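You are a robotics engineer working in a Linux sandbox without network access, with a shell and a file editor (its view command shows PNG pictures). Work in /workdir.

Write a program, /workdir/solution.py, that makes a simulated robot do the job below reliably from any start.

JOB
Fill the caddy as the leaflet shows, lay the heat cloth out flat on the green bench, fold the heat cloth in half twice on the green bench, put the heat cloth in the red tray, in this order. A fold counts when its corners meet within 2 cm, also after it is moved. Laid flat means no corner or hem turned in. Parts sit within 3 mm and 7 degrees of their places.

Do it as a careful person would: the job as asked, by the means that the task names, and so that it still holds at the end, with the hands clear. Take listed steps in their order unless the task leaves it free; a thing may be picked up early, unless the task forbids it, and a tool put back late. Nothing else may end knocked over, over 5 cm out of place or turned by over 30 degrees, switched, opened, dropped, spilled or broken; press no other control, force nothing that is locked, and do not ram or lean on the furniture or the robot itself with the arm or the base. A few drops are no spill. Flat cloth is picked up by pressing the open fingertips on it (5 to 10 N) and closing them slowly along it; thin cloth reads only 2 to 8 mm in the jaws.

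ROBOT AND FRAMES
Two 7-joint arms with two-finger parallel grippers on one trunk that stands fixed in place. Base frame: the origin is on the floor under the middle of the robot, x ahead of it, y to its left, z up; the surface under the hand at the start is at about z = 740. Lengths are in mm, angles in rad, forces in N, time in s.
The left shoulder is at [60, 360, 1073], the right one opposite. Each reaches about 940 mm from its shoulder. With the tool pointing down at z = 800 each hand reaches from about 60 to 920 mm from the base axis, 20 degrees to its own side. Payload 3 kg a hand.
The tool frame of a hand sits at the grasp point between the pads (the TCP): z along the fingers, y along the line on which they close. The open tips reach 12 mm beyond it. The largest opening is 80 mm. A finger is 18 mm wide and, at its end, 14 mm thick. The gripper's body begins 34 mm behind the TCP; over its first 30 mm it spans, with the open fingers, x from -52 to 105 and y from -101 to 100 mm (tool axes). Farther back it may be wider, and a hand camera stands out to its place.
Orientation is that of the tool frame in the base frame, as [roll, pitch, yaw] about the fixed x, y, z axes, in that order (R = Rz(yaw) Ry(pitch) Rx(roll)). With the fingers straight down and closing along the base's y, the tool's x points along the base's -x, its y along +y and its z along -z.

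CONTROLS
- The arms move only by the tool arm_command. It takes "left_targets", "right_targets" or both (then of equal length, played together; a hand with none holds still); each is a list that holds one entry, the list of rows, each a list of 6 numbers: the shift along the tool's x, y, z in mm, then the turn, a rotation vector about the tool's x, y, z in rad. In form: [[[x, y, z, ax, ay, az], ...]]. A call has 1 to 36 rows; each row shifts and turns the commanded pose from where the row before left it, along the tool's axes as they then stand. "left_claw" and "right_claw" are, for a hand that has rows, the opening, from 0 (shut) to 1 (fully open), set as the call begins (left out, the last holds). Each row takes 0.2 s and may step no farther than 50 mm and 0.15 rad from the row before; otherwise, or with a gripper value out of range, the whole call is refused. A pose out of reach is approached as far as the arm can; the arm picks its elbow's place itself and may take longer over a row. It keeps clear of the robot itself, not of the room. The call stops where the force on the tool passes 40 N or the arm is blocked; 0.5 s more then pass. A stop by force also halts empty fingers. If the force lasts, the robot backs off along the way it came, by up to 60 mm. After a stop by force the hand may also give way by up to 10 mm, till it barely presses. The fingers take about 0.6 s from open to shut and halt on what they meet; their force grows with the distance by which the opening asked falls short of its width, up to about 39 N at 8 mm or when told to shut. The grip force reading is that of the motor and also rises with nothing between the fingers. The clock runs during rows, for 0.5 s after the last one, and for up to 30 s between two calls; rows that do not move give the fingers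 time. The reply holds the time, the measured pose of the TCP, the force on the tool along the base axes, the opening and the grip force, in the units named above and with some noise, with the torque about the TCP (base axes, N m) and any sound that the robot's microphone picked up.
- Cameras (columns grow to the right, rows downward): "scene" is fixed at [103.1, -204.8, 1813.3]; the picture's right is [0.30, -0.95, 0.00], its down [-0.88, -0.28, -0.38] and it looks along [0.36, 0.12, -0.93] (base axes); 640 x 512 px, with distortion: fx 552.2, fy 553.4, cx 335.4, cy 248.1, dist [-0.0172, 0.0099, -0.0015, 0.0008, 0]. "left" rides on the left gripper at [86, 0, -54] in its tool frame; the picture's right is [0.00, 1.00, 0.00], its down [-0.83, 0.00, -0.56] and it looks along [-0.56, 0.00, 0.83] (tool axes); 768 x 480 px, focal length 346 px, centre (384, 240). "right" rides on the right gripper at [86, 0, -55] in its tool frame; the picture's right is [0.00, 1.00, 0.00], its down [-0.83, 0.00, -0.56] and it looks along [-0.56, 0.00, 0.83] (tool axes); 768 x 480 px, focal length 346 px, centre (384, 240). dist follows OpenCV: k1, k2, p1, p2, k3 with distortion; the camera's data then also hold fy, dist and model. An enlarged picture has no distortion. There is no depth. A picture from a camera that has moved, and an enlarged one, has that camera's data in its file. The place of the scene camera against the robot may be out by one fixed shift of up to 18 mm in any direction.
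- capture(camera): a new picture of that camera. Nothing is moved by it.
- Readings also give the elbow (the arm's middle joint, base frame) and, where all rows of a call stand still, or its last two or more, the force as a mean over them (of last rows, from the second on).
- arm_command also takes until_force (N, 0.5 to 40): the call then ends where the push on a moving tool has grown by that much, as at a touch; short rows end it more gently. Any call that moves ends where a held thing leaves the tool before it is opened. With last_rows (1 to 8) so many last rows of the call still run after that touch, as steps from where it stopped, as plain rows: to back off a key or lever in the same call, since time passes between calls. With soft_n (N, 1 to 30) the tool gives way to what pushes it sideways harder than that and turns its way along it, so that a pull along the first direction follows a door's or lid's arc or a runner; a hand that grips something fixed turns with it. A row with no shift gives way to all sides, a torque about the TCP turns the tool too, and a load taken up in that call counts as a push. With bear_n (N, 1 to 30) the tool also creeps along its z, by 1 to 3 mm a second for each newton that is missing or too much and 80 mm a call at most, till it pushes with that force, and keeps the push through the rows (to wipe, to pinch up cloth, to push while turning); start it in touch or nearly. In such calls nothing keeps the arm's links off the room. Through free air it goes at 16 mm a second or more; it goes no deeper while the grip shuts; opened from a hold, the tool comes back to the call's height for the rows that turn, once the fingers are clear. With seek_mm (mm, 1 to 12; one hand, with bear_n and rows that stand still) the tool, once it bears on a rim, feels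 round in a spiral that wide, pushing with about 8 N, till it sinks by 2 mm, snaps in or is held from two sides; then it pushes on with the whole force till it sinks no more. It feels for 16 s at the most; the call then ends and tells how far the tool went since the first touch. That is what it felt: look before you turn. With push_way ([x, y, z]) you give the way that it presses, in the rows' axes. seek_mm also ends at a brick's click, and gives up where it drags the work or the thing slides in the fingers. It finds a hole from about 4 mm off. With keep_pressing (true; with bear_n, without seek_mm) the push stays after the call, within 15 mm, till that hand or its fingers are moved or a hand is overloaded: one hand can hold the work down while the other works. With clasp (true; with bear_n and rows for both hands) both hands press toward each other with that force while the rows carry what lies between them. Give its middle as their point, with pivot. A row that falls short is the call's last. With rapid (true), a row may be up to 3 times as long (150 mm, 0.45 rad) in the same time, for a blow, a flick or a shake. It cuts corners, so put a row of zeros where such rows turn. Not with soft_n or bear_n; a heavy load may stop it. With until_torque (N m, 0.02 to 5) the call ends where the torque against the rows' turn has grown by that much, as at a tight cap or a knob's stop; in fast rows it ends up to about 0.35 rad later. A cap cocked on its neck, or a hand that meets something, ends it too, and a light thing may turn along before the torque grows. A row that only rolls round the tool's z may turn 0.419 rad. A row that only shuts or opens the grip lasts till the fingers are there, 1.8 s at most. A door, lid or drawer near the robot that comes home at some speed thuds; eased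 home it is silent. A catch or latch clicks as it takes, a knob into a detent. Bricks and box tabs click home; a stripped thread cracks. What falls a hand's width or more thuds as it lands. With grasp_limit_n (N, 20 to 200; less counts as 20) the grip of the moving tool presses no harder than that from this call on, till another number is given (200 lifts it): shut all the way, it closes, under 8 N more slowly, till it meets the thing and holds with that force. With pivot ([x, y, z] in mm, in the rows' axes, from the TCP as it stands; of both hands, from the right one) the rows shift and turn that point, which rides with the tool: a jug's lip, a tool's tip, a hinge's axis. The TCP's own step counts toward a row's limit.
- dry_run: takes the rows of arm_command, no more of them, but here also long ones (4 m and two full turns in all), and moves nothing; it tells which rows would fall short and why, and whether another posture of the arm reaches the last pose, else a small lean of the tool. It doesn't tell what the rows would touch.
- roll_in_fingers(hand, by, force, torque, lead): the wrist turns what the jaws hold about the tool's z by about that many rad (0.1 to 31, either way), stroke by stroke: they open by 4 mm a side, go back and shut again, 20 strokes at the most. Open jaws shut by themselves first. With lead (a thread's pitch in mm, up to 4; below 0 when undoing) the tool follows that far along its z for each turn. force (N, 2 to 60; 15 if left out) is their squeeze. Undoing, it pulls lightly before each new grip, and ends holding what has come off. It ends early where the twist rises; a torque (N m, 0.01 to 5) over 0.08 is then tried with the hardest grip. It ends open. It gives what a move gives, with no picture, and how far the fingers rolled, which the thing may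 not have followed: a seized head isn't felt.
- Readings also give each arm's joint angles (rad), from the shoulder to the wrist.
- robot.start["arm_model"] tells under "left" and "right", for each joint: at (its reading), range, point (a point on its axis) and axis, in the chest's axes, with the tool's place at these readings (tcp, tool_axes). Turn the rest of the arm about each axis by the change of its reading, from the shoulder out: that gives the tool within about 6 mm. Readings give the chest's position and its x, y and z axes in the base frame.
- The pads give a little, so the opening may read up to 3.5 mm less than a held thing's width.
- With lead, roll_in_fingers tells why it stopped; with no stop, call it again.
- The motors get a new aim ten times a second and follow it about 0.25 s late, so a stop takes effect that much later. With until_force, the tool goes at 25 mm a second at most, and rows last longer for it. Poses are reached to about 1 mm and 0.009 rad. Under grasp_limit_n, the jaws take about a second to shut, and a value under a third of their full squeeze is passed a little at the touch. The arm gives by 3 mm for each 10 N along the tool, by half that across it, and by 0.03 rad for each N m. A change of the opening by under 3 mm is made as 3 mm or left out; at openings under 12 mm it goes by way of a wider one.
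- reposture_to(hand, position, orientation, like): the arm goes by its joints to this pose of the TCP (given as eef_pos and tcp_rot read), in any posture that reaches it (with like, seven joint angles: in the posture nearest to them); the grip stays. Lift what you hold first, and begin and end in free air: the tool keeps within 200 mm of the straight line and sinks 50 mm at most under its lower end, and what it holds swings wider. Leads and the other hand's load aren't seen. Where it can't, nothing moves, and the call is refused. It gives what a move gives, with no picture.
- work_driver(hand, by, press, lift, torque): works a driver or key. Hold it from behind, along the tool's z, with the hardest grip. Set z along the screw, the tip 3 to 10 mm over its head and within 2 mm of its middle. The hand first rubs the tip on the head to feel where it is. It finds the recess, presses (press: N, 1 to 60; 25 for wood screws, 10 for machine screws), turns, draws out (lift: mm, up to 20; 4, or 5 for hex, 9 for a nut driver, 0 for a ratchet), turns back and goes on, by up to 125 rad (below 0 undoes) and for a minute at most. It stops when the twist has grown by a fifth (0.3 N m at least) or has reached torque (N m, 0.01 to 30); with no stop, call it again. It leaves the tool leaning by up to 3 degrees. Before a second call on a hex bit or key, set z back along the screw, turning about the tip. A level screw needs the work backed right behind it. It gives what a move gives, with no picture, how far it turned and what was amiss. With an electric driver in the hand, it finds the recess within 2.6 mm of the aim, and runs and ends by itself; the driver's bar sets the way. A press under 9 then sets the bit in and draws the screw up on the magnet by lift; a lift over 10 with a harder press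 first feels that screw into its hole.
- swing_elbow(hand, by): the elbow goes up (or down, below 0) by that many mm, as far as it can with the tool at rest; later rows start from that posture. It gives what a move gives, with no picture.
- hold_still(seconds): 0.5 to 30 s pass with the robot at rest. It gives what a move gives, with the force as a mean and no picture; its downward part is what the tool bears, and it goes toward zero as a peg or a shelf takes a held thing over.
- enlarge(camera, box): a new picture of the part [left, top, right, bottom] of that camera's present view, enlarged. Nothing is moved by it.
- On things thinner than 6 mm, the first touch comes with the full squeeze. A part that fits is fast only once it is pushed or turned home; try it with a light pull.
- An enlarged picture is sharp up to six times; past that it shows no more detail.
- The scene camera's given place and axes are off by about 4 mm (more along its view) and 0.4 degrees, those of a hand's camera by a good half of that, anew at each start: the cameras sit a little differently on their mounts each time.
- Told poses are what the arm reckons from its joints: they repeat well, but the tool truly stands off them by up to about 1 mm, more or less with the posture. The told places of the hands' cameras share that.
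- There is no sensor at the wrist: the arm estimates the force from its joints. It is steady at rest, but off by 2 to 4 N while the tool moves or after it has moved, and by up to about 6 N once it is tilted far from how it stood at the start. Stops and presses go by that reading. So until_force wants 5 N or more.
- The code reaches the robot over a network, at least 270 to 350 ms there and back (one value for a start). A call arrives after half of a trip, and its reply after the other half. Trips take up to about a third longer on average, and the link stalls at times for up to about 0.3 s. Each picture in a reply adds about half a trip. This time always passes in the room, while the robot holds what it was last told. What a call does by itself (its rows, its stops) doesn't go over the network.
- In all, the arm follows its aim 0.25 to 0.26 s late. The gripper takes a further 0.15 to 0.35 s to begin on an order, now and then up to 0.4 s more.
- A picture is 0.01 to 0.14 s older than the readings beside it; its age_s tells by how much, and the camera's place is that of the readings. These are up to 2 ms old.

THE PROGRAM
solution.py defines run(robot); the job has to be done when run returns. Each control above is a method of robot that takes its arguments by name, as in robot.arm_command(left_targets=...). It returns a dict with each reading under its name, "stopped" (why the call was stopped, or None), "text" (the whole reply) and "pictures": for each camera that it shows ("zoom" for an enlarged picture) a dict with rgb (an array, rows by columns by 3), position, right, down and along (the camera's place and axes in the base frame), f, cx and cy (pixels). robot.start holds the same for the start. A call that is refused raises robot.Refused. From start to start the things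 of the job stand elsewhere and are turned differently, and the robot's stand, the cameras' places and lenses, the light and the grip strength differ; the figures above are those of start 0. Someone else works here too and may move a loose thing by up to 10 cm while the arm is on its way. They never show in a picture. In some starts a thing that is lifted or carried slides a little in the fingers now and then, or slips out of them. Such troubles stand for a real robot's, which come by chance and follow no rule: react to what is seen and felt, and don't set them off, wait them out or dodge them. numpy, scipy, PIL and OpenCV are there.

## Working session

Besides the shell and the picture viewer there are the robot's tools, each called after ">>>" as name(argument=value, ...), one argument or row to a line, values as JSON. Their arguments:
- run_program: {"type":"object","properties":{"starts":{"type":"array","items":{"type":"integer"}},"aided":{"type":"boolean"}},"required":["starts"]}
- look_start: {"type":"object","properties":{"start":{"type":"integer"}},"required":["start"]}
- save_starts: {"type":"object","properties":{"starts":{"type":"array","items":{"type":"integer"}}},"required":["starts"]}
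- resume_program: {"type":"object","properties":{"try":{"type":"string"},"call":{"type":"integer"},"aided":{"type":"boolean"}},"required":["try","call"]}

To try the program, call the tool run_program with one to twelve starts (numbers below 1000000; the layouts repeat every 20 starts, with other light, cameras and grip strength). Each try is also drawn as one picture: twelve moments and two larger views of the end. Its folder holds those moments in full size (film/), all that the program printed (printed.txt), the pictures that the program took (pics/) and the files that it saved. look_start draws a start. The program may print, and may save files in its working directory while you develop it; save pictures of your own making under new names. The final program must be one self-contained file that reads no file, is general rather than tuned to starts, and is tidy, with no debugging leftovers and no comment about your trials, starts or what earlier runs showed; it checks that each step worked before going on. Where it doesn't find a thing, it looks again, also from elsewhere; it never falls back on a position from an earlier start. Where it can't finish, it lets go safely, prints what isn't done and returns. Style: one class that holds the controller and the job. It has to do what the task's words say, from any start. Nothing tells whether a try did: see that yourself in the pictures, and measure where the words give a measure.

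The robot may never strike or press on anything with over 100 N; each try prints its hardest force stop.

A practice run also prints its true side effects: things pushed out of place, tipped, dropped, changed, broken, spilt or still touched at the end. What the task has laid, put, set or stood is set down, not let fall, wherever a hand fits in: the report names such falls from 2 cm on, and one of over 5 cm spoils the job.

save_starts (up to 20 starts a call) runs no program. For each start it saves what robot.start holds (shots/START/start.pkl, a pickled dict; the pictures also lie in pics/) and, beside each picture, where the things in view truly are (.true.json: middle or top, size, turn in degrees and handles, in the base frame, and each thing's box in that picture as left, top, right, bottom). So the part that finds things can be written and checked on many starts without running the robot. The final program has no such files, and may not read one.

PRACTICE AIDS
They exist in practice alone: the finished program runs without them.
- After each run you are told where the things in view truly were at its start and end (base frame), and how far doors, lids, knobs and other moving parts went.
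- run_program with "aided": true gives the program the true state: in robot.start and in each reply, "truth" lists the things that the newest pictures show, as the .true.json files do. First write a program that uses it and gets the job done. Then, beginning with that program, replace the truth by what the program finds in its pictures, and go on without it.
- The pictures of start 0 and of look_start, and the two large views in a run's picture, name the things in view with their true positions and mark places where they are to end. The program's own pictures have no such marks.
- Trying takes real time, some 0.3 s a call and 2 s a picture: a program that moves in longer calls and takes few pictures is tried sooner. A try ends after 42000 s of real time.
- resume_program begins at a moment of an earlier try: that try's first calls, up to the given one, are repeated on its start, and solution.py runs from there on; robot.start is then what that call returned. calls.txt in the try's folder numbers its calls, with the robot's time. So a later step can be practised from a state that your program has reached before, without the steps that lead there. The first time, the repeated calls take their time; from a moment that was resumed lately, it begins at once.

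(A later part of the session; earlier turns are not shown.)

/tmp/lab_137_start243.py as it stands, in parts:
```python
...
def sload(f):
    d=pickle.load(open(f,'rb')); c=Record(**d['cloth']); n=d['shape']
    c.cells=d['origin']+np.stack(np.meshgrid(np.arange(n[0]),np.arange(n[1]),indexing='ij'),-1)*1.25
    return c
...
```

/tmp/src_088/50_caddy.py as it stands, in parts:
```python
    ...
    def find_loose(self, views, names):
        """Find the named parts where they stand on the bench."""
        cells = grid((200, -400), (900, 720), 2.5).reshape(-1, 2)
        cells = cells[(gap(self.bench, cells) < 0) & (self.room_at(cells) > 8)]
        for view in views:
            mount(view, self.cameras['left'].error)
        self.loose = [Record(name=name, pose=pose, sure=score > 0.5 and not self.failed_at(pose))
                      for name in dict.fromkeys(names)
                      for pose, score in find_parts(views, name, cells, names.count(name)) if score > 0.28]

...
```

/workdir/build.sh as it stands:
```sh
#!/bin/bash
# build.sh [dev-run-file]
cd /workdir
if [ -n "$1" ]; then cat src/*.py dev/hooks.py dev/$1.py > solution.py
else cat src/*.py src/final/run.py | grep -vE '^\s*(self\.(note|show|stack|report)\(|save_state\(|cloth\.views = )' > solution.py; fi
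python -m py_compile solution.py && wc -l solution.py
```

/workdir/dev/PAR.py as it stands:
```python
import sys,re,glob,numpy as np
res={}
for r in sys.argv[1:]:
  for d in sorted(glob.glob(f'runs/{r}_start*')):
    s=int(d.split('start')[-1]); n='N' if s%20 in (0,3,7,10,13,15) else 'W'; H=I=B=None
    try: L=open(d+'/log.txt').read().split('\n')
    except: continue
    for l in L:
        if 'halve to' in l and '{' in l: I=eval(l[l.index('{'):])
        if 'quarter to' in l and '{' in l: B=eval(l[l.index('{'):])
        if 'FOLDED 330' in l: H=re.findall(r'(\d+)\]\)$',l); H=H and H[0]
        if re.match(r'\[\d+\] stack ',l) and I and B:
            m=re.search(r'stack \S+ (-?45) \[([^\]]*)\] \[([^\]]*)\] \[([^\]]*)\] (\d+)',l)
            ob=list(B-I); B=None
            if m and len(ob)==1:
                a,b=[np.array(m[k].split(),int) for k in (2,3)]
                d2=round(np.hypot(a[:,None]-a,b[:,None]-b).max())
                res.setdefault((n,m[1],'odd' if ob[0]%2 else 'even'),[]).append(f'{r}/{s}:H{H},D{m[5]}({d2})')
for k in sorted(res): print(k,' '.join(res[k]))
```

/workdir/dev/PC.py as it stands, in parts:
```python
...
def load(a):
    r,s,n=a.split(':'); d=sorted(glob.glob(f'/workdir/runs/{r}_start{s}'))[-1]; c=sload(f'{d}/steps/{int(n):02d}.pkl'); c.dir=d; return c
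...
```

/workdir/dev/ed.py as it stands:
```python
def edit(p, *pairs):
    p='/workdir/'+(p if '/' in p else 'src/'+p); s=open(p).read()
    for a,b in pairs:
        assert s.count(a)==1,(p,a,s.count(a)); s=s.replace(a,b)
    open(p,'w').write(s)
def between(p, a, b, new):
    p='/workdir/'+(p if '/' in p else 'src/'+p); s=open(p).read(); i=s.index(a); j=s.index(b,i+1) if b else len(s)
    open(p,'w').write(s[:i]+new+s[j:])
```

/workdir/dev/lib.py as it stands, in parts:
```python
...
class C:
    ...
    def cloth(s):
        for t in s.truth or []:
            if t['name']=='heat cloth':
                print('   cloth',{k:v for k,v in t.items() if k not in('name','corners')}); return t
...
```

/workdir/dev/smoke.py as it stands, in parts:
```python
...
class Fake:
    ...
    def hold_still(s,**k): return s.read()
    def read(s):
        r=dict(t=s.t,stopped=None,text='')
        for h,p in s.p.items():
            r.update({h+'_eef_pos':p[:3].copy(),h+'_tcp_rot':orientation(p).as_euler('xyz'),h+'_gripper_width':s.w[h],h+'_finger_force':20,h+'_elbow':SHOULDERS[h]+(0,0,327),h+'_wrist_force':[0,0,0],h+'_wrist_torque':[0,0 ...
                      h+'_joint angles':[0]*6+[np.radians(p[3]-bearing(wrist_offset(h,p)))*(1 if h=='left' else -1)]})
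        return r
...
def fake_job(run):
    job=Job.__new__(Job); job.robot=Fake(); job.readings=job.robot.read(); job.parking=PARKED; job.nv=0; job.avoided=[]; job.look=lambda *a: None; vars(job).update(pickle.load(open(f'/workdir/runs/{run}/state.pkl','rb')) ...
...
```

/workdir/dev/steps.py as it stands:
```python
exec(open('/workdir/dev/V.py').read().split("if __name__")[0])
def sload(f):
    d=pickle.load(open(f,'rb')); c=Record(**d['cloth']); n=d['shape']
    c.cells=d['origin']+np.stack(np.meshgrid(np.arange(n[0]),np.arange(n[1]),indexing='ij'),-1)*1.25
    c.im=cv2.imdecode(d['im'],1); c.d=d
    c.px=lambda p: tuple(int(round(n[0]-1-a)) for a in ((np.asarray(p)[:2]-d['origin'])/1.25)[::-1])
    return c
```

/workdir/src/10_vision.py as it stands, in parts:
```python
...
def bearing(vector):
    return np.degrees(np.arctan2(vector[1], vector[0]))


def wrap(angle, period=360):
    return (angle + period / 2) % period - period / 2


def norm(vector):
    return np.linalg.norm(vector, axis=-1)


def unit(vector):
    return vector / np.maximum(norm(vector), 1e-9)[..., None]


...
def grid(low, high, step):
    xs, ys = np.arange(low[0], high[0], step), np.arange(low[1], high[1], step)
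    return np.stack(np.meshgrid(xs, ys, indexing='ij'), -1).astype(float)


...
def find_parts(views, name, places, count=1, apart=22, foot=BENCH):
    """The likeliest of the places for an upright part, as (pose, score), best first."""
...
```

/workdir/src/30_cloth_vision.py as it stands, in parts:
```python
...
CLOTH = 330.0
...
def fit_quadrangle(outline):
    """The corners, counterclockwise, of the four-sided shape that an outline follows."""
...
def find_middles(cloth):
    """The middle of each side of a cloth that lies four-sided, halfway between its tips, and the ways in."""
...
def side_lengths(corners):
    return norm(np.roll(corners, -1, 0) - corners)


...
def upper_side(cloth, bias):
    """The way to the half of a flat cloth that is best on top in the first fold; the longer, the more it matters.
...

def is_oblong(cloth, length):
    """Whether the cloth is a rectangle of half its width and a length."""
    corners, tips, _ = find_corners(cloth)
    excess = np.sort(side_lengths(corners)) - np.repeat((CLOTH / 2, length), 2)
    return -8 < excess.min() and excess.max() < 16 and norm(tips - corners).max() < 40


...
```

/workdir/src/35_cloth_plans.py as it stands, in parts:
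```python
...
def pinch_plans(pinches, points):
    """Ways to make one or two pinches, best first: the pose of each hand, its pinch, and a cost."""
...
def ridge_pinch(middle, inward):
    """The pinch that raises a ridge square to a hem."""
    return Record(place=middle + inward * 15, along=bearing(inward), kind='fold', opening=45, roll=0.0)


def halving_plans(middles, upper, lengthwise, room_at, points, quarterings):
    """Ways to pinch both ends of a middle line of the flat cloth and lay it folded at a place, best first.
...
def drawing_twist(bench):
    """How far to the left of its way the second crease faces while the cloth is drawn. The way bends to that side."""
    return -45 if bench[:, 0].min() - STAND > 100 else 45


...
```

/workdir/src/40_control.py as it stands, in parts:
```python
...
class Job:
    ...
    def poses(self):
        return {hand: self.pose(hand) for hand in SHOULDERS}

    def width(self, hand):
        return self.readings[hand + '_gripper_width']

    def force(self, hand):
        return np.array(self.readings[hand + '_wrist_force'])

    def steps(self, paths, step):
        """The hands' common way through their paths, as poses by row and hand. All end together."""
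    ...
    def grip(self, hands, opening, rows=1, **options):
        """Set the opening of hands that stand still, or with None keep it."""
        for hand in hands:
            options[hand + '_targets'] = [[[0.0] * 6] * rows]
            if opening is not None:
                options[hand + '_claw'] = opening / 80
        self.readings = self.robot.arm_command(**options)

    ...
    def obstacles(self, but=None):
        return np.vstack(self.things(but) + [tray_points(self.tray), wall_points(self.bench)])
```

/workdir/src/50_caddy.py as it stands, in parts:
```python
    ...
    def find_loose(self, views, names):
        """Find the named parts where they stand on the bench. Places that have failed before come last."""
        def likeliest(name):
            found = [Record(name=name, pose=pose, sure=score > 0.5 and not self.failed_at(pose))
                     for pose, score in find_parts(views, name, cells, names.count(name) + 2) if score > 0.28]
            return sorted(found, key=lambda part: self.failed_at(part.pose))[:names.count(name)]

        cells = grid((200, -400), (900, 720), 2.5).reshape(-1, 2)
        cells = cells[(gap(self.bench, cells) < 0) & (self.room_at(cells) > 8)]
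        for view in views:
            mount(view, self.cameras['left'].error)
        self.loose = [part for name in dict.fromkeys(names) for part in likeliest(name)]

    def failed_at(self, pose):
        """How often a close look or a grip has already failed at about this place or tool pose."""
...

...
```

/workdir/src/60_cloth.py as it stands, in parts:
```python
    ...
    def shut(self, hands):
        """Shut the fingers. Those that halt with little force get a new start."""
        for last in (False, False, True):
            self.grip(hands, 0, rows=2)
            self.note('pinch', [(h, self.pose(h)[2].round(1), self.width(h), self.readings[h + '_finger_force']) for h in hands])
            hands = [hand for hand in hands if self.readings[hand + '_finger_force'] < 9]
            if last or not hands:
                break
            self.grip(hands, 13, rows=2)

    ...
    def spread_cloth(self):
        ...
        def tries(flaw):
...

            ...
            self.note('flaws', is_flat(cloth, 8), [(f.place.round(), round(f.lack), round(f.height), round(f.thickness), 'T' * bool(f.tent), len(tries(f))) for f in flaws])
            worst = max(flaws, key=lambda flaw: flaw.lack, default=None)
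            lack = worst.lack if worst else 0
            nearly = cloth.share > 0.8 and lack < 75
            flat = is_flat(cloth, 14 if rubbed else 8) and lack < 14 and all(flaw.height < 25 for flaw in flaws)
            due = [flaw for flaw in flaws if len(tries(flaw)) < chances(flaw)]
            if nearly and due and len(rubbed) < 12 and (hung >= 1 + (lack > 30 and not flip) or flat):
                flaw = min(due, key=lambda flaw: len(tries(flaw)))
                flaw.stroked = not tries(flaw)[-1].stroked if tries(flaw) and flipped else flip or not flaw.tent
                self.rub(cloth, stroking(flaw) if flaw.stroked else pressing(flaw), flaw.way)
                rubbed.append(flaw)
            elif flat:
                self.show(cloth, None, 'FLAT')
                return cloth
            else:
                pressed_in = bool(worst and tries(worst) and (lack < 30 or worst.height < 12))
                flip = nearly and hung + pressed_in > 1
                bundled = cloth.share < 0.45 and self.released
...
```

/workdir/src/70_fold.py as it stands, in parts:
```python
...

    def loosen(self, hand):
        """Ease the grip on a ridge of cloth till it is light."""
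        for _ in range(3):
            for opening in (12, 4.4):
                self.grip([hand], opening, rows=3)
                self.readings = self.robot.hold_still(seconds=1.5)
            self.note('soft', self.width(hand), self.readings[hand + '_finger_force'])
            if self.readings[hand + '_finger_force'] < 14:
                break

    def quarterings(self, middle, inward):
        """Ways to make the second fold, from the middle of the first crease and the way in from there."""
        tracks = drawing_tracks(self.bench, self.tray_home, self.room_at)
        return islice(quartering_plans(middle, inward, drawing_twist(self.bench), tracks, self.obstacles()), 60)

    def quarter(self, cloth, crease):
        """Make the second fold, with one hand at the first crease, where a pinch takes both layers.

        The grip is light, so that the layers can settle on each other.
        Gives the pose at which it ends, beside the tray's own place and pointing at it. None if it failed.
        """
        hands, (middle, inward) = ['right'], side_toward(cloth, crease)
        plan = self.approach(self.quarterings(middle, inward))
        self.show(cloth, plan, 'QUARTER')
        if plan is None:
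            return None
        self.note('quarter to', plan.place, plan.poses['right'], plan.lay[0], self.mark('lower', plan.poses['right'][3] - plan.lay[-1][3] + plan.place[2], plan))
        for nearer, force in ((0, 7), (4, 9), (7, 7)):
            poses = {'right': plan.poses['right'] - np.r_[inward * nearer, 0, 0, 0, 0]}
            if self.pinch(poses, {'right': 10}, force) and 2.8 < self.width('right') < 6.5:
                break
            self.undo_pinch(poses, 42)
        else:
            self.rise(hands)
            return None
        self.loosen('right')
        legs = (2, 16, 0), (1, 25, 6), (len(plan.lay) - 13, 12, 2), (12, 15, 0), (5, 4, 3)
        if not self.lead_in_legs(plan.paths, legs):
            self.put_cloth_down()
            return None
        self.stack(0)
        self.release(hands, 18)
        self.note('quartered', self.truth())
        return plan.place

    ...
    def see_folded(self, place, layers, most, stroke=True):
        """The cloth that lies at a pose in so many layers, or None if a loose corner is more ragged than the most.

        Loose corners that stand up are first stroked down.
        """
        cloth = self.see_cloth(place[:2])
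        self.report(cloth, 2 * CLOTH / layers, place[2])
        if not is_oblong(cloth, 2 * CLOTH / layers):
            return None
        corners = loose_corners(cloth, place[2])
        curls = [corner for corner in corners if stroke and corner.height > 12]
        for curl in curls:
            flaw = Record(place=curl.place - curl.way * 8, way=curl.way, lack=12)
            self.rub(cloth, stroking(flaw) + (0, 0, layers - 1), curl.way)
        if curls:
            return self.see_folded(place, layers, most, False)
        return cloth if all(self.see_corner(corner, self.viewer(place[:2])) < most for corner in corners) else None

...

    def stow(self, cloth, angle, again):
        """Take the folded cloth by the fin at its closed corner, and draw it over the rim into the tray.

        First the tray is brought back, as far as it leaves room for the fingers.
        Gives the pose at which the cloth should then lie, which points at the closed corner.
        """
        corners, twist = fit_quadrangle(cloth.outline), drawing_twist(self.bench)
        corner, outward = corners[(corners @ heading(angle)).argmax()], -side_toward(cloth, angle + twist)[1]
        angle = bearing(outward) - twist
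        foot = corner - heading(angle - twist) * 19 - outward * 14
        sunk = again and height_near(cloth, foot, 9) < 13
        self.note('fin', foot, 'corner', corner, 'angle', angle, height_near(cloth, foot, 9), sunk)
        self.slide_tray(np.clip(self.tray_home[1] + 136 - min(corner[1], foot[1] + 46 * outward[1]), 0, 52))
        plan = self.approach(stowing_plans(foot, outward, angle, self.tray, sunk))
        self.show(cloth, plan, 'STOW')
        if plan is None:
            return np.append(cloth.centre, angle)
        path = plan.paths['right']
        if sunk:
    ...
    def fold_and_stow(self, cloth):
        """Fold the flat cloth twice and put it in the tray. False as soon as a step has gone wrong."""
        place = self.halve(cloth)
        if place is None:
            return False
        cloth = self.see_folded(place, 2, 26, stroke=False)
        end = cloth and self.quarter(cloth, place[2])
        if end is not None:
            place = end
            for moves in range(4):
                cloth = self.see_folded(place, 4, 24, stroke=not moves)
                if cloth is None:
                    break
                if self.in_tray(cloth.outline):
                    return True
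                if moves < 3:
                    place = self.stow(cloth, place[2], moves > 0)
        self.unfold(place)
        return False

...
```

```bash
cd /workdir && python - <<'E'
import sys; sys.path.insert(0,'dev')
from ed import *
between('50_caddy.py','        """Find the named parts where they stand on the bench. Places','        cells = grid((200, -400), (900, 720), 2.5)','''        """Find the named parts where they stand on the bench. Places that have failed before count less."""
        def likeliest(name):
            found = [each for each in find_parts(views, name, cells, names.count(name) + 2) if each[1] > 0.28]
            return sorted(found, key=lambda each: -each[1] * 0.7 ** self.failed_at(each[0]))[:names.count(name)]

''')
edit('50_caddy.py',('''        self.loose = [part for name in dict.fromkeys(names) for part in likeliest(name)]
''','''        self.loose = [Record(name=name, pose=pose, sure=score > 0.5 and not self.failed_at(pose))
                      for name in dict.fromkeys(names) for pose, score in likeliest(name)]
'''))
E
cat > dev/RG2.py <<'E'
import glob,re,numpy as np,itertools
rows=[]
for run in (155,156,158,162,163,166,167,168,169):
    for d in sorted(glob.glob(f'/workdir/runs/{run}_start*')):
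        try: L=open(d+'/log.txt').read().split('\n')
        except: continue
        cur=None; st=False; last=None
        for l in L:
            if 'quarter to' in l: st=False
            if '] drawn' in l: st=True
            m=re.search(r"FOLDED (\d+)\.0 (\w+) \[(.*?)\] .*\((\[\[.*\]\]), \[(\d+)\]\)",l)
            if 'FOLDED' in l: cur=None
            if m and m[1]=='165': cur=(int(m[5]),[int(float(x)) for x in m[3].split()])
            m=re.search(r"ragged \d+ \[.*\] -?\d+ ([\d.]+) ([\d.]+)",l)
            if m and cur:
                e=(round(float(m[1])),cur[0],sum(cur[1])-660,sum(cur[1][2:])-330,int(float(m[2])))
                if st: rows.append((e,last,d.split('/')[-1].replace('_start',':')))
                else: last=e
                cur=None
for e,b,n in sorted(rows,key=lambda r:r[0][1]):
    if e[1]>13: print(n,'tray r,D,sum,top,h',e,'bench',b)
E
python dev/RG2.py
```

```text
163:466 tray r,D,sum,top,h (8, 14, 16, 9, 10) bench (7, 14, 17, 12, 9)
163:466 tray r,D,sum,top,h (7, 14, 16, 9, 9) bench (7, 14, 17, 12, 9)
166:486 tray r,D,sum,top,h (15, 14, 24, 18, 12) bench (13, 12, 25, 22, 8)
169:587 tray r,D,sum,top,h (11, 14, 12, 10, 17) bench (10, 12, 10, 9, 12)
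169:593 tray r,D,sum,top,h (16, 14, 21, 19, 12) bench (8, 10, 20, 16, 9)
163:461 tray r,D,sum,top,h (12, 16, 24, 23, 15) bench (12, 14, 19, 18, 11)
163:475 tray r,D,sum,top,h (15, 16, 28, 25, 17) bench (16, 12, 19, 17, 11)
166:480 tray r,D,sum,top,h (19, 16, 27, 24, 15) bench (15, 13, 21, 21, 12)
155:330 tray r,D,sum,top,h (15, 17, 14, 13, 17) bench (15, 22, 21, 16, 8)
158:349 tray r,D,sum,top,h (19, 17, 28, 18, 20) bench (16, 15, 19, 12, 15)
158:350 tray r,D,sum,top,h (14, 17, 15, 11, 20) bench (17, 17, 16, 12, 14)
155:320 tray r,D,sum,top,h (13, 18, 13, 13, 13) bench (19, 19, 19, 18, 10)
155:320 tray r,D,sum,top,h (18, 20, 22, 18, 9) bench (19, 19, 19, 18, 10)
155:322 tray r,D,sum,top,h (20, 20, 23, 20, 14) bench (18, 19, 24, 21, 13)
155:325 tray r,D,sum,top,h (16, 20, 21, 17, 17) bench (19, 22, 19, 16, 12)
166:483 tray r,D,sum,top,h (26, 20, 28, 25, 8) bench (23, 21, 26, 26, 9)
163:472 tray r,D,sum,top,h (19, 21, 28, 25, 17) bench (20, 19, 30, 26, 12)
169:574 tray r,D,sum,top,h (15, 21, 21, 27, 17) bench (10, 11, 23, 18, 10)
158:359 tray r,D,sum,top,h (19, 22, 20, 22, 20) bench (18, 23, 26, 23, 17)
166:489 tray r,D,sum,top,h (23, 24, 27, 24, 15) bench (15, 22, 25, 20, 13)
162:428 tray r,D,sum,top,h (14, 27, 24, 19, 20) bench (17, 28, 23, 18, 19)
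```

```bash
cd /workdir && cat > dev/RG3.py <<'E'
import glob,re,numpy as np,itertools
rows=[]
for run in (162,163,166,167,168,169):
    for d in sorted(glob.glob(f'/workdir/runs/{run}_start*')):
        L=open(d+'/log.txt').read().split('\n')
        cur=None
        for l in L:
            m=re.search(r"FOLDED 330\.0 (\w+) \[(.*?)\] .*\[\d+, (\d+)\]\)",l)
            if m:
                ex=np.sort(np.array([float(x) for x in m[2].split()])-(165,165,330,330))
                cur=dict(D=int(m[3]),top=int(ex[2:].sum()),lo=int(ex[0]),r=0 if m[1]=='True' else 99,Q='-'); rows.append(cur)
            m=re.search(r"ragged \d+ \[.*\] -?\d+ ([\d.]+) ([\d.]+)",l)
            if m and cur: cur['r']=max(cur['r'],round(float(m[1])))
            m=re.search(r"stack \S+ (-?\d+) .*\] (\d+) (\d+) ([\d.]+)$",l)
            if m and cur: cur['Q']=('N' if int(m[1])>0 else 'W')+m[2]+'*'*(run==168); cur=None
print(' '.join(f"{c['r']}+{c['top']}:{c['D']}>{c['Q']}"+(f"lo{c['lo']}" if c['r']==99 else '') for c in sorted(rows,key=lambda c:c['r'])))
E
python dev/RG3.py; python dev/PAR.py 169 | cut -c1-170
```

```text
6+18:8>W17 6+17:5>N15 6+16:7>N126 6+12:12>N10 7+13:8>W27 7+14:9>N18 7+15:8>N12 7+19:8>W10 7+16:7>N24 7+18:8>N24* 7+18:7>- 7+15:6>W9 7+19:5>N128 8+14:5>W12 8+18:6>N65* 8+12:21>W35 8+18:5>W10 9+12:9>N9 9+17:10>N19 9+13:8>W15 9+13:6>N9 9+17:7>W12 9+16:15>W7 9+18:9>N205* 10+16:52>W29 10+15:9>- 10+16:8>W13 10+21:10>N14 10+14:5>N21 10+13:17>W16 10+15:7>W21 10+13:8>W12 10+13:4>N22 10+21:12>N10 11+16:16>N15 11+15:11>W7 11+15:10>W14 11+18:12>W12 11+18:7>W8 11+19:11>N303 12+13:8>W10 12+18:9>W25 12+15:8>- 12+15:4>W14 13+14:10>N31 13+21:12>N20 13+12:5>W18 13+15:15>N38 13+13:13>N36* 13+18:11>N21* 14+17:11>W25 14+12:12>- 14+12:26>N24* 15+15:8>W12 15+19:13>N46* 15+14:13>W18 17+21:13>N36* 17+18:9>N20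 17+14:23>N9 19+18:13>W19 21+19:15>N23 31+13:31>- 99+28:33>-lo5 99+25:18>-lo1 99+24:14>-lo4
('N', '45', 'even') 169/550:H9,D20(17)
('N', '45', 'odd') 169/573:H11,D303(303) 169/575:H7,D126(127) 169/580:H5,D128(128) 169/587:H12,D10(5) 169/590:H23,D9(7) 169/593:H12,D10(10)
('W', '-45', 'even') 169/571:H21,D35(36)
('W', '-45', 'odd') 169/571:H6,D9(9) 169/572:H7,D8(5) 169/574:H5,D10(8) 169/576:H13,D18(15)
```

```bash
cd /workdir && python - <<'E'
import sys; sys.path.insert(0,'dev')
from ed import *
between('70_fold.py',"    def loosen(self, hand):","    def quarterings(",'''    def loosen(self, hand):
        """Ease the grip on a ridge of cloth till it is light; weak jaws need less easing. False if it holds nothing."""
        for aim in (np.interp(self.squeeze(hand), (24, 33), (3.6, 4.4)), 4.4, 4.4):
            for opening in (12, aim):
                self.grip([hand], opening, rows=3)
                self.readings = self.robot.hold_still(seconds=1.5)
            self.note('soft', self.width(hand), self.squeeze(hand), aim)
            if self.squeeze(hand) < 14:
                break
        return self.squeeze(hand) > 2

''')
edit('70_fold.py',
("((0, 7), (4, 9), (7, 7)):","((0, 7), (4, 9), (7, 7), (2, 10)):"),
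("and 2.8 < self.width('right') < 6.5:","and 2.8 < self.width('right') < 6.5 and self.loosen('right'):"),
("        self.loosen('right')\n        legs","        legs"),
("""or None if a loose corner is more ragged than the most.

        Loose corners""","""or None if the layers are further apart than the most.

        Loose corners"""),
("""        return cloth if all(self.see_corner""","""        most -= max(excess(cloth, 2 * CLOTH / layers)[2:].sum() - 17, 0)
        return cloth if all(self.see_corner"""))
edit('30_cloth_vision.py',
('''def is_oblong(cloth, length):''','''def excess(cloth, length):
    """By how much the cloth's sides are longer than half its width and a length, least first."""
    return np.sort(np.sort(side_lengths(fit_quadrangle(cloth.outline))) - np.repeat((CLOTH / 2, length), 2))


def is_oblong(cloth, length):'''),
('''    excess = np.sort(side_lengths(corners)) - np.repeat((CLOTH / 2, length), 2)
    return -8 < excess.min() and excess.max() < 16 and norm(tips - corners).max() < 40''',
'''    least, *_, most = excess(cloth, length)
    return -8 < least and most < 16 and norm(tips - corners).max() < 40'''))
edit('40_control.py',('''    def force(self, hand):
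        return np.array(self.readings[hand + '_wrist_force'])
''','''    def squeeze(self, hand):
        return self.readings[hand + '_finger_force']
'''))
edit('60_cloth.py',("if self.readings[hand + '_finger_force'] < 9]","if self.squeeze(hand) < 9]"),
("""                flaw.stroked = not tries(flaw)[-1].stroked if tries(flaw) and flipped else flip or not flaw.tent
""","""                flaw.stroked = flip or not flaw.tent
                for last in tries(flaw)[-1:] * flipped:  # the same again if it helped, or else the other
                    flaw.stroked = last.stroked == (flaw.lack < last.lack - 6)
"""))
s=open('dev/hooks.py').read()
if 'Job.force' not in s: open('dev/hooks.py','a').write("Job.force = lambda self, hand: np.array(self.readings[hand + '_wrist_force'])\n")
E
grep -n "self.force(" src/*.py | grep -v "self.note"; grep -n "STEP" runs/169_start573/log.txt | sed -n 3,10p | cut -c1-330; grep -n "^73[2-9]\.\|^74[0-5]\.\|^86[0-9]\." runs/169_start573/trace.txt | cut -c1-330 | sed -E 's/e\[[^]]*\]//g; s/left_|right_//g'
```

```text
54:[642] STEP 3 [[258.0, -50.0, 741.0], [379.0, -354.0, 741.0], [692.0, -239.0, 747.0], [570.0, 67.0, 741.0]] None
55:[658] STEP 4 [[258.0, -50.0, 741.0], [379.0, -354.0, 741.0], [692.0, -239.0, 747.0], [570.0, 67.0, 741.0]] {'right': (([ 331., -197.,  752.,   20.,    0.,    0.]), 45), 'left': (([ 616.,  -92.,  752., -160.,    0.,    0.]), 45)}
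63:[717] STEP 5 [[264.0, -46.0, 741.0], [388.0, -354.0, 741.0], [693.0, -234.0, 747.0], [572.0, 66.0, 741.0]] None
64:[732] STEP 6 [[264.0, -46.0, 741.0], [388.0, -354.0, 741.0], [693.0, -234.0, 747.0], [572.0, 66.0, 741.0]] {'right': (([ 333., -198.,  752.,   21.,    0.,    0.]), 45), 'left': (([ 620.,  -90.,  752., -159.,    0.,    0.]), 45)}
72:[807] STEP 7 [[267.0, -47.0, 741.0], [389.0, -352.0, 741.0], [695.0, -234.0, 748.0], [573.0, 67.0, 741.0]] {'right': (([ 662., -227.,  757.,  158.,    0.,    0.]), 0), 'left': (([536., -34., 752., -22.,   0.,   0.]), 0)}
77:[842] STEP 8 [[267.0, -47.0, 741.0], [389.0, -352.0, 741.0], [696.0, -235.0, 746.0], [573.0, 67.0, 741.0]] None
78:[858] STEP 9 [[267.0, -47.0, 741.0], [389.0, -352.0, 741.0], [696.0, -235.0, 746.0], [573.0, 67.0, 741.0]] {'right': (([ 334., -198.,  752.,   20.,    0.,    0.]), 45), 'left': (([ 623.,  -90.,  752., -160.,    0.,    0.]), 45)}
85:[921] STEP 10 [[449.0, -379.0, 742.0], [460.0, -376.0, 741.0], [450.0, -42.0, 741.0], [446.0, -48.0, 742.0]] None
245:732.0 arm_c {'targets': 21, 'claw': 45.0, 'targets': 21, 'claw': 45.0} [618.9, -91.2, 880.0] w44.5 g0.0 F[0, 0, -2] q[0.5, 0.8, 0.2, 1.5, -0.2, 0.9, -2.0]  | [331.8, -198.3, 879.5] w44.7 g0.1 F[2, -1, 1] q[0.7, -0.3, -0.1, 3.0, -0.1, 0.4, 0.2]  []
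246:735.2 arm_c {'targets': 8, 'targets': 8} [620.0, -89.4, 763.9] w44.5 g0.0 F[0, -1, 0] q[0.5, 1.0, 0.2, 1.4, -0.3, 0.8, -2.0]  | [333.0, -198.0, 764.3] w44.7 g0.0 F[2, 0, 1] q[0.6, 0.3, 0.0, 2.9, 0.2, -0.0, 0.0]  []
247:738.2 arm_c {'until_force': 25, 'targets': 9, 'targets': 9} [619.3, -90.6, 753.9] w44.5 g0.0 F[0, 0, 1] q[0.5, 1.0, 0.2, 1.4, -0.3, 0.8, -2.0]  | [334.1, -197.9, 753.7] w44.7 g0.0 F[3, 1, 12] q[0.5, 0.3, 0.0, 2.9, 0.2, -0.1, 0.0]  ["stopped in row 9 (right hand): the force on the
248:739.7 arm_c {'bear_n': 7, 'targets': 3, 'targets': 3} [620.2, -91.2, 753.3] w44.9 g0.3 F[-2, 2, 7] q[0.5, 1.0, 0.2, 1.4, -0.3, 0.8, -2.0]  | [333.7, -197.6, 754.1] w44.7 g0.0 F[2, 0, 2] q[0.5, 0.3, 0.0, 2.9, 0.2, -0.1, 0.0]  []
249:740.8 arm_c {'bear_n': 7, 'targets': 2, 'claw': np.float64(18.8), 'targets': 2, 'claw': np.float64(18.8)} [620.3, -91.5, 753.6] w24.8 g0.2 F[2, 1, 0] q[0.5, 1.0, 0.2, 1.4, -0.3, 0.8, -2.0]  | [334.0, -197.3, 755.1] w34.7 g0.0 F[1, -1, 2] q[0.5, 0.3, 0.0, 2.9, 0.2, -0.1, 0.0] e[206, -267
250:742.8 arm_c {'targets': 3, 'targets': 3} [620.3, -91.6, 754.9] w19.9 g0.1 F[1, 0, -1] q[0.5, 1.0, 0.2, 1.4, -0.3, 0.8, -2.0]  | [333.7, -197.7, 755.1] w19.0 g0.1 F[0, 0, 0] q[0.5, 0.3, 0.0, 2.9, 0.2, -0.1, 0.0]  []
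283:860.6 arm_c {'targets': 8, 'targets': 8} [623.1, -90.1, 764.9] w45.1 g0.2 F[0, 0, 0] q[0.5, 1.0, 0.2, 1.4, -0.2, 0.8, -2.0]  | [333.6, -197.5, 764.2] w45.4 g0.1 F[1, 0, 1] q[0.6, 0.3, 0.0, 2.9, 0.4, -0.0, -0.1]  []
284:863.5 arm_c {'until_force': 25, 'targets': 9, 'targets': 9} [623.9, -90.7, 753.8] w45.1 g0.1 F[0, -1, 0] q[0.5, 1.0, 0.2, 1.4, -0.2, 0.8, -2.0]  | [334.4, -198.1, 753.7] w45.4 g0.1 F[-3, -2, 23] q[0.6, 0.3, 0.1, 2.9, 0.3, -0.1, -0.1]  ["stopped in row 9 (right hand): the force on
285:865.0 arm_c {'bear_n': 7, 'targets': 3, 'targets': 3} [624.0, -90.9, 753.6] w45.1 g0.0 F[0, -2, 4] q[0.5, 1.0, 0.2, 1.4, -0.2, 0.8, -2.0]  | [334.3, -198.0, 753.6] w45.2 g0.4 F[-2, 0, 26] q[0.6, 0.3, 0.1, 2.9, 0.3, -0.1, -0.1]  []
286:868.1 arm_c {'bear_n': 7, 'targets': 2, 'claw': np.float64(18.9), 'targets': 2, 'claw': np.float64(18.9)} [624.3, -91.6, 753.3] w19.0 g0.0 F[0, 2, 7] q[0.5, 1.0, 0.2, 1.4, -0.2, 0.8, -2.0]  | [334.6, -197.6, 753.8] w19.4 g0.0 F[-3, -2, 17] q[0.6, 0.3, 0.1, 2.9, 0.3, -0.1, -0.1] e[206, -
287:869.8 arm_c {'targets': 4, 'targets': 4} [623.9, -90.1, 753.9] w19.2 g0.1 F[1, 0, 0] q[0.5, 1.0, 0.2, 1.4, -0.2, 0.8, -2.0]  | [334.1, -198.0, 757.1] w19.4 g0.0 F[1, 0, 0] q[0.6, 0.3, 0.1, 2.9, 0.4, -0.1, -0.1]  []
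```

```bash
cd /workdir && python - <<'E'
import sys; sys.path.insert(0,'dev')
from ed import *
edit('70_fold.py',("for moves in range(4):","for moves in range(5):"),("""                if moves < 3:
                    place = self.stow(cloth, place[2], moves > 0)""","""                if moves < 4:
                    place = self.stow(cloth, place[2], moves > 1)"""),
("def stow(self, cloth, angle, again):","def stow(self, cloth, angle, may_pinch):"),("sunk = again and","sunk = may_pinch and"),
("""        First the tray is brought back, as far as it leaves room for the fingers.
""","""        First the tray is brought back, as far as it leaves room for the fingers.
        Pinching up a new fin shifts the layers, so it is a last resort.
"""))
E
cat > dev/PB.py <<'E'
import sys; exec(open('/workdir/dev/steps.py').read())
for run in (163,166,167,168,169):
    for f in sorted(glob.glob(f'/workdir/runs/{run}_start*/steps/*.pkl')):
        p=pickle.load(open(f,'rb')); pl=p['plan']
        if pl is None or not hasattr(pl,'turn') or not hasattr(pl,'place') or not p['truth']: continue
        X=np.array(p['truth']['own_corners'])[:,:2]; b=bearing(X[1]-X[3]); tw=drawing_twist(p['known']['bench'])
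        line=bearing(pl.poses['left']-pl.poses['right']); ok=abs(wrap(line-(b-tw),180))<45
        if not ok: print(f.split('/')[-3],round(p['t']),'true bias rel',round(wrap(b-p['known']['square'][2],180)),'tw',tw,'line rel',round(wrap(line-p['known']['square'][2],180)))
E
python dev/PB.py; sed -n 35,70p dev/smoke.py | cut -c1-260
```

```text
163_start460 1231 true bias rel 44 tw 45 line rel 90
163_start460 1713 true bias rel -44 tw 45 line rel 2
163_start461 648 true bias rel 43 tw -45 line rel -2
163_start463 1121 true bias rel 44 tw 45 line rel 90
163_start467 865 true bias rel 39 tw 45 line rel 84
163_start467 1537 true bias rel -41 tw 45 line rel 4
163_start467 1844 true bias rel 48 tw 45 line rel -86
167_start507 437 true bias rel 42 tw 45 line rel 88
169_start550 960 true bias rel -44 tw 45 line rel 1
169_start571 1384 true bias rel -47 tw -45 line rel 88
169_start576 1643 true bias rel 49 tw -45 line rel 3
        if s.w[h]==6: s.w[h]=4.8
    return s.read()
_ac=Fake.arm_command; Fake.arm_command=_cloth_w
if __name__=='__main__':
  for run in sys.argv[1:]:
    job=fake_job(run); t=time.time(); job.loose=[]; job.tray=np.array(job.tray if job.tray_home is None else job.tray_home); job.tray_home=job.tray.copy(); job.bench=box((0,0,0),(job.bench[:,0].min(),job.tray[1]-232),job.bench.max(0)); job.truth=lambda: None
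    _st=Job.slide_tray; asides=[]
    def slide(a):
        asides.append(round(a)); job.see_tray=lambda: setattr(job,'tray',job.tray_home-(0,a,0)); _st(job,a)
    job.slide_tray=slide; job.make_room()
    c=rect(job.square,330,330); c.outline=c.outline+0.03*(c.outline-c.centre)[:,::-1]*(1,0)
    job.see_cloth=lambda p: c; job.see_corner=lambda *a: 30; job.released=[]; upper_side=lambda *a: np.array(eval(os.environ.get('UP','(0,0)'))); job.bias=float(os.environ.get("BIAS",45))
    h=job.halve(c); q=job.quarter(rect(h,165,330),h[2])
    q=job.qplan; ok=q and job.stow(rect(np.r_[q.place[:2],q.place[2]+45],165,165),q.place[2],True); job.slide_tray(0)
    print(run[4:],job.tray.round(),'sq',job.square,'half',h.round(),job.hp,'q',q and (q.place.round(),int(q.twist),*[(a[0],int(p[4]),q.paths[a][2][:2].round(),round(q.cost)) for a,p in q.poses.items()]),q and (ok-job.tray).round(),asides,round(time.time()-t,1)
    if os.environ.get('Q'): continue
    job.make_room(); job.note=lambda *a: None; t=time.time()
    c=rect(job.square,330,305); c.share=.93; res=[]
    job.show=lambda c,p,t='': res.append((t,p and len(p.poses),p and round(p.cost),p and round(norm(np.ptp([x[:2] for x in p.poses.values()],axis=0)))))
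    for f in find_flaws(c): job.rub(c,stroking(f),f.way); f.lack=10; job.rub(c,pressing(f),f.way)
    c=rect(job.square,330,330); job.relay(c,hem_choices(c,find_holds(c)),True); c=rect(job.square+(0,0,45),420,90); job.released=[placed((190,0),job.square+(0,0,45))]; job.relay(c,bundle_choices(c,find_holds(c),job.released))
    c=rect(q.place+(0,0,45),168,168); job.unfold(q.place); print('   ',res,round(time.time()-t,1))
```

```bash
cd /workdir && sed -i 's/job.bias=float(os.environ.get("BIAS",45))/find_bias=lambda c: job.square[2]+float(os.environ.get("BIAS",45))/' dev/smoke.py && sed -n 1,34p dev/smoke.py | cut -c1-220; for a in 163_start460:1231 163_start461:648 163_start463:1121 163_start467:865 163_start467:1844 167_start507:437 169_start576:1643; do d=${a%:*}; t=${a#*:}; echo $a $(grep -B5 "^\[$t\] STEP" runs/$d/log.txt | grep -c "can_follow\|move"); done
```

```text
import os,subprocess; subprocess.run(['/workdir/build.sh',os.environ.get('B','run_all')]); os.makedirs('/tmp/smoke',exist_ok=True); os.chdir('/tmp/smoke'); open('log.txt','w')
exec(open('/workdir/dev/steps.py').read()); exec(open('/workdir/solution.py').read())
PARKED={'left': tool_pose((400, 330), 1080, -40), 'right': tool_pose((400, -350), 1080, 20)}
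class Fake:
    Refused=KeyError; start={}
    def __init__(s): s.p={h:PARKED[h].copy() for h in PARKED}; s.w={h:80 for h in PARKED}; s.t=0
    def hold_still(s,**k): return s.read()
    def read(s):
        r=dict(t=s.t,stopped=None,text='')
        for h,p in s.p.items():
            r.update({h+'_eef_pos':p[:3].copy(),h+'_tcp_rot':orientation(p).as_euler('xyz'),h+'_gripper_width':s.w[h],h+'_finger_force':20,h+'_elbow':SHOULDERS[h]+(0,0,327),h+'_wrist_force':[0,0,0],h+'_wrist_torque':[0,0
                      h+'_joint angles':[0]*6+[np.radians(p[3]-bearing(wrist_offset(h,p)))*(1 if h=='left' else -1)]})
        return r
    def arm_command(s,**k):
        for h in s.p:
            rows=k.get(h+'_targets',[[]])[0]; assert len(rows)<=36
            for r in rows:
                r=np.array(r); assert norm(r[:3])<=(150 if k.get("rapid") else 50) and norm(r[3:])<=0.15,r
                R=orientation(s.p[h]); e=(R*Rotation.from_rotvec(r[3:])*DOWN.inv()).as_euler('ZYX',degrees=True); e[0]=s.p[h][3]+wrap(e[0]-s.p[h][3]); s.p[h]=np.r_[s.p[h][:3]+R.apply(r[:3]),e]
            if h+'_claw' in k: s.w[h]=max(k[h+'_claw']*80,6)
            s.t+=0.2*len(rows)
        return s.read()
    def dry_run(s,**k): return dict(text='every row is in reach')
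def fake_job(run):
    job=Job.__new__(Job); job.robot=Fake(); job.readings=job.robot.read(); job.parking=PARKED; job.nv=0; job.avoided=[]; job.look=lambda *a: None; vars(job).update(pickle.load(open(f'/workdir/runs/{run}/state.pkl','rb'))
def rect(pose,a,b):
    cells=grid(np.array(pose[:2])-260,np.array(pose[:2])+260,1.25); mask=gap(box(pose,(-a/2,-b/2),(a/2,b/2)),cells)<0
    return Record(cells=cells,mask=mask,heights=np.float32(mask*1.5),outline=outline_of(mask,cells),centre=np.array(pose[:2]),share=a*b/330**2)
def _sh(s,c,p,t=''):
    if t=='HALVE': s.hp=(round(wrap(bearing(p.poses['left']-p.poses['right'])-s.square[2],180)),round(p.turn))
Job.show=_sh
def _cloth_w(s, **k):
    r=_ac(s, **k)
    for h in s.p:
163_start460:1231 0
163_start461:648 0
163_start463:1121 0
163_start467:865 0
163_start467:1844 0
167_start507:437 5
169_start576:1643 0
```

```bash
cd /workdir && cat > dev/PB2.py <<'E'
import sys; A=sys.argv[1:]; exec(open('/workdir/dev/smoke.py').read().split("if __name__=='__main__'")[0])
for a in A:
    run,t=a.split(':')
    for f in sorted(glob.glob(f'/workdir/runs/{run}/steps/*.pkl')):
        c=sload(f)
        if round(c.d['t'])!=int(t): continue
        job=fake_job(run); vars(job).update(c.d['known']); X=np.array(c.d['truth']['own_corners'])[:,:2]; b=bearing(X[1]-X[3]); lw=b-drawing_twist(job.bench)
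        m=find_middles(c)[0]; pts=job.obstacles()
        n=[(round(wrap(bearing(e[0]-e[1])-lw,180)),len(pinch_plans([ridge_pinch(end, unit(other - end)) for end, other in (e, e[::-1])], pts)),e.round().tolist()) for e in (m[::2],m[1::2])]
        p=next(halving_plans(m,upper_side(c,b),lw,job.free_room,pts,job.quarterings))
        print(a,n,round(wrap(bearing(p.poses['left']-p.poses['right'])-lw,180)),job.square)
E
python dev/PB2.py 163_start460:1231 163_start461:648 163_start463:1121 163_start467:865 163_start467:1844 167_start507:437 169_start576:1643 163_start460:1713 163_start467:1537 169_start550:960 169_start571:1384; grep -B12 "^\[437\] STEP" runs/167_start507/log.txt | cut -c1-200 | uniq -c
```

```text
2646 solution.py
163_start460:1231 [(-1, 4, [[330.0, -241.0], [647.0, -137.0]]), (-89, 2, [[546.0, -347.0], [433.0, -31.0]])] -1 [ 490. -190.   20.]
163_start461:648 [(-90, 8, [[374.0, -93.0], [707.0, -72.0]]), (0, 2, [[552.0, -250.0], [532.0, 85.0]])] 0 [540. -90.   5.]
163_start463:1121 [(-89, 2, [[512.0, -220.0], [513.0, 109.0]]), (0, 8, [[682.0, -59.0], [349.0, -53.0]])] 0 [520. -70.   0.]
163_start467:865 [(-1, 8, [[361.0, -198.0], [686.0, -182.0]]), (-90, 2, [[532.0, -359.0], [507.0, -23.0]])] -1 [ 520. -160.   10.]
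163_start467:1844 [(0, 8, [[364.0, -188.0], [692.0, -110.0]]), (-89, 2, [[569.0, -315.0], [486.0, 12.0]])] 0 [ 520. -160.   10.]
167_start507:437 [(0, 6, [[372.0, -202.0], [707.0, -185.0]]), (-89, 2, [[547.0, -361.0], [527.0, -26.0]])] 0 [ 540. -180.    5.]
169_start576:1643 [(89, 8, [[365.0, -113.0], [697.0, -94.0]]), (1, 2, [[549.0, -268.0], [517.0, 64.0]])] 1 [ 530. -100.    0.]
163_start460:1713 [(-89, 4, [[330.0, -250.0], [639.0, -126.0]]), (-1, 4, [[541.0, -349.0], [425.0, -35.0]])] -1 [ 490. -190.   20.]
163_start467:1537 [(-90, 8, [[359.0, -205.0], [682.0, -124.0]]), (1, 2, [[564.0, -328.0], [477.0, -5.0]])] 1 [ 520. -160.   10.]
169_start550:960 [(-90, 8, [[365.0, -109.0], [700.0, -104.0]]), (0, 2, [[536.0, -274.0], [534.0, 62.0]])] 0 [ 530. -110.    0.]
169_start571:1384 [(-90, 4, [[541.0, -258.0], [552.0, 71.0]]), (0, 8, [[713.0, -98.0], [381.0, -88.0]])] 0 [530. -80.   0.]
     12 [421] can_follow no
      1 [437] STEP 5 [[363.0, -41.0, 741.0], [383.0, -359.0, 741.0], [714.0, -344.0, 741.0], [691.0, -23.0, 753.0]] {'right': (([ 546., -346.,  752.,   93.,    0.,    0.]), 45), 'left': (([528., -41., 752., -
```

```bash
cd /workdir && cat build.sh && cat dev/run_all.py && wc -l src/*.py && cat final/run.py 2>/dev/null || cat src/final/run.py
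```

```text
#!/bin/bash
# build.sh [dev-run-file]
cd /workdir
if [ -n "$1" ]; then cat src/*.py dev/hooks.py dev/$1.py > solution.py
else cat src/*.py src/final/run.py | grep -vE '^\s*(self\.(note|show|stack|report)\(|save_state\(|cloth\.views = )' > solution.py; fi
python -m py_compile solution.py && wc -l solution.py

LIMIT = 1000
_see = Job.see_cloth
def _limited(self, place):
    if self.readings['t'] > LIMIT + getattr(self, 'grace', 0): raise Unfinished('dev time limit')
    return _see(self, place)
Job.see_cloth = _limited
_fs = Job.fold_and_stow
def _graced(self, cloth):
    self.grace = 500; r = _fs(self, cloth); self.grace = 0; return r
Job.fold_and_stow = _graced
def body(job):
    try:
        job.fill_caddy(); save_state(job); job.note('CADDY DONE')
        job.tidy_cloth(); job.note('ALL DONE')
    finally: job.clear_hands()
def run(robot): guarded(Job(Spy(robot)), body)
   507 src/10_vision.py
   171 src/20_hand.py
   289 src/30_cloth_vision.py
   449 src/35_cloth_plans.py
   199 src/40_control.py
   331 src/50_caddy.py
   345 src/60_cloth.py
   217 src/70_fold.py
  2508 total

    def work(self):
        """Do the steps of the job in their order. If one fails, say what is left undone."""
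        steps = {'fill the caddy': self.fill_caddy, 'lay out, fold and put away the cloth': self.tidy_cloth}
        try:
            for name, step in list(steps.items()):
                step()
                del steps[name]
        except (Unfinished, self.robot.Refused) as trouble:
            print(f'Not done: {"; ".join(steps)} ({trouble}).')
        finally:
            try:
                self.clear_hands()
            except (Unfinished, self.robot.Refused) as trouble:
                print(f'Not done: clear the hands ({trouble}).')


def run(robot):
    Job(robot).work()
```

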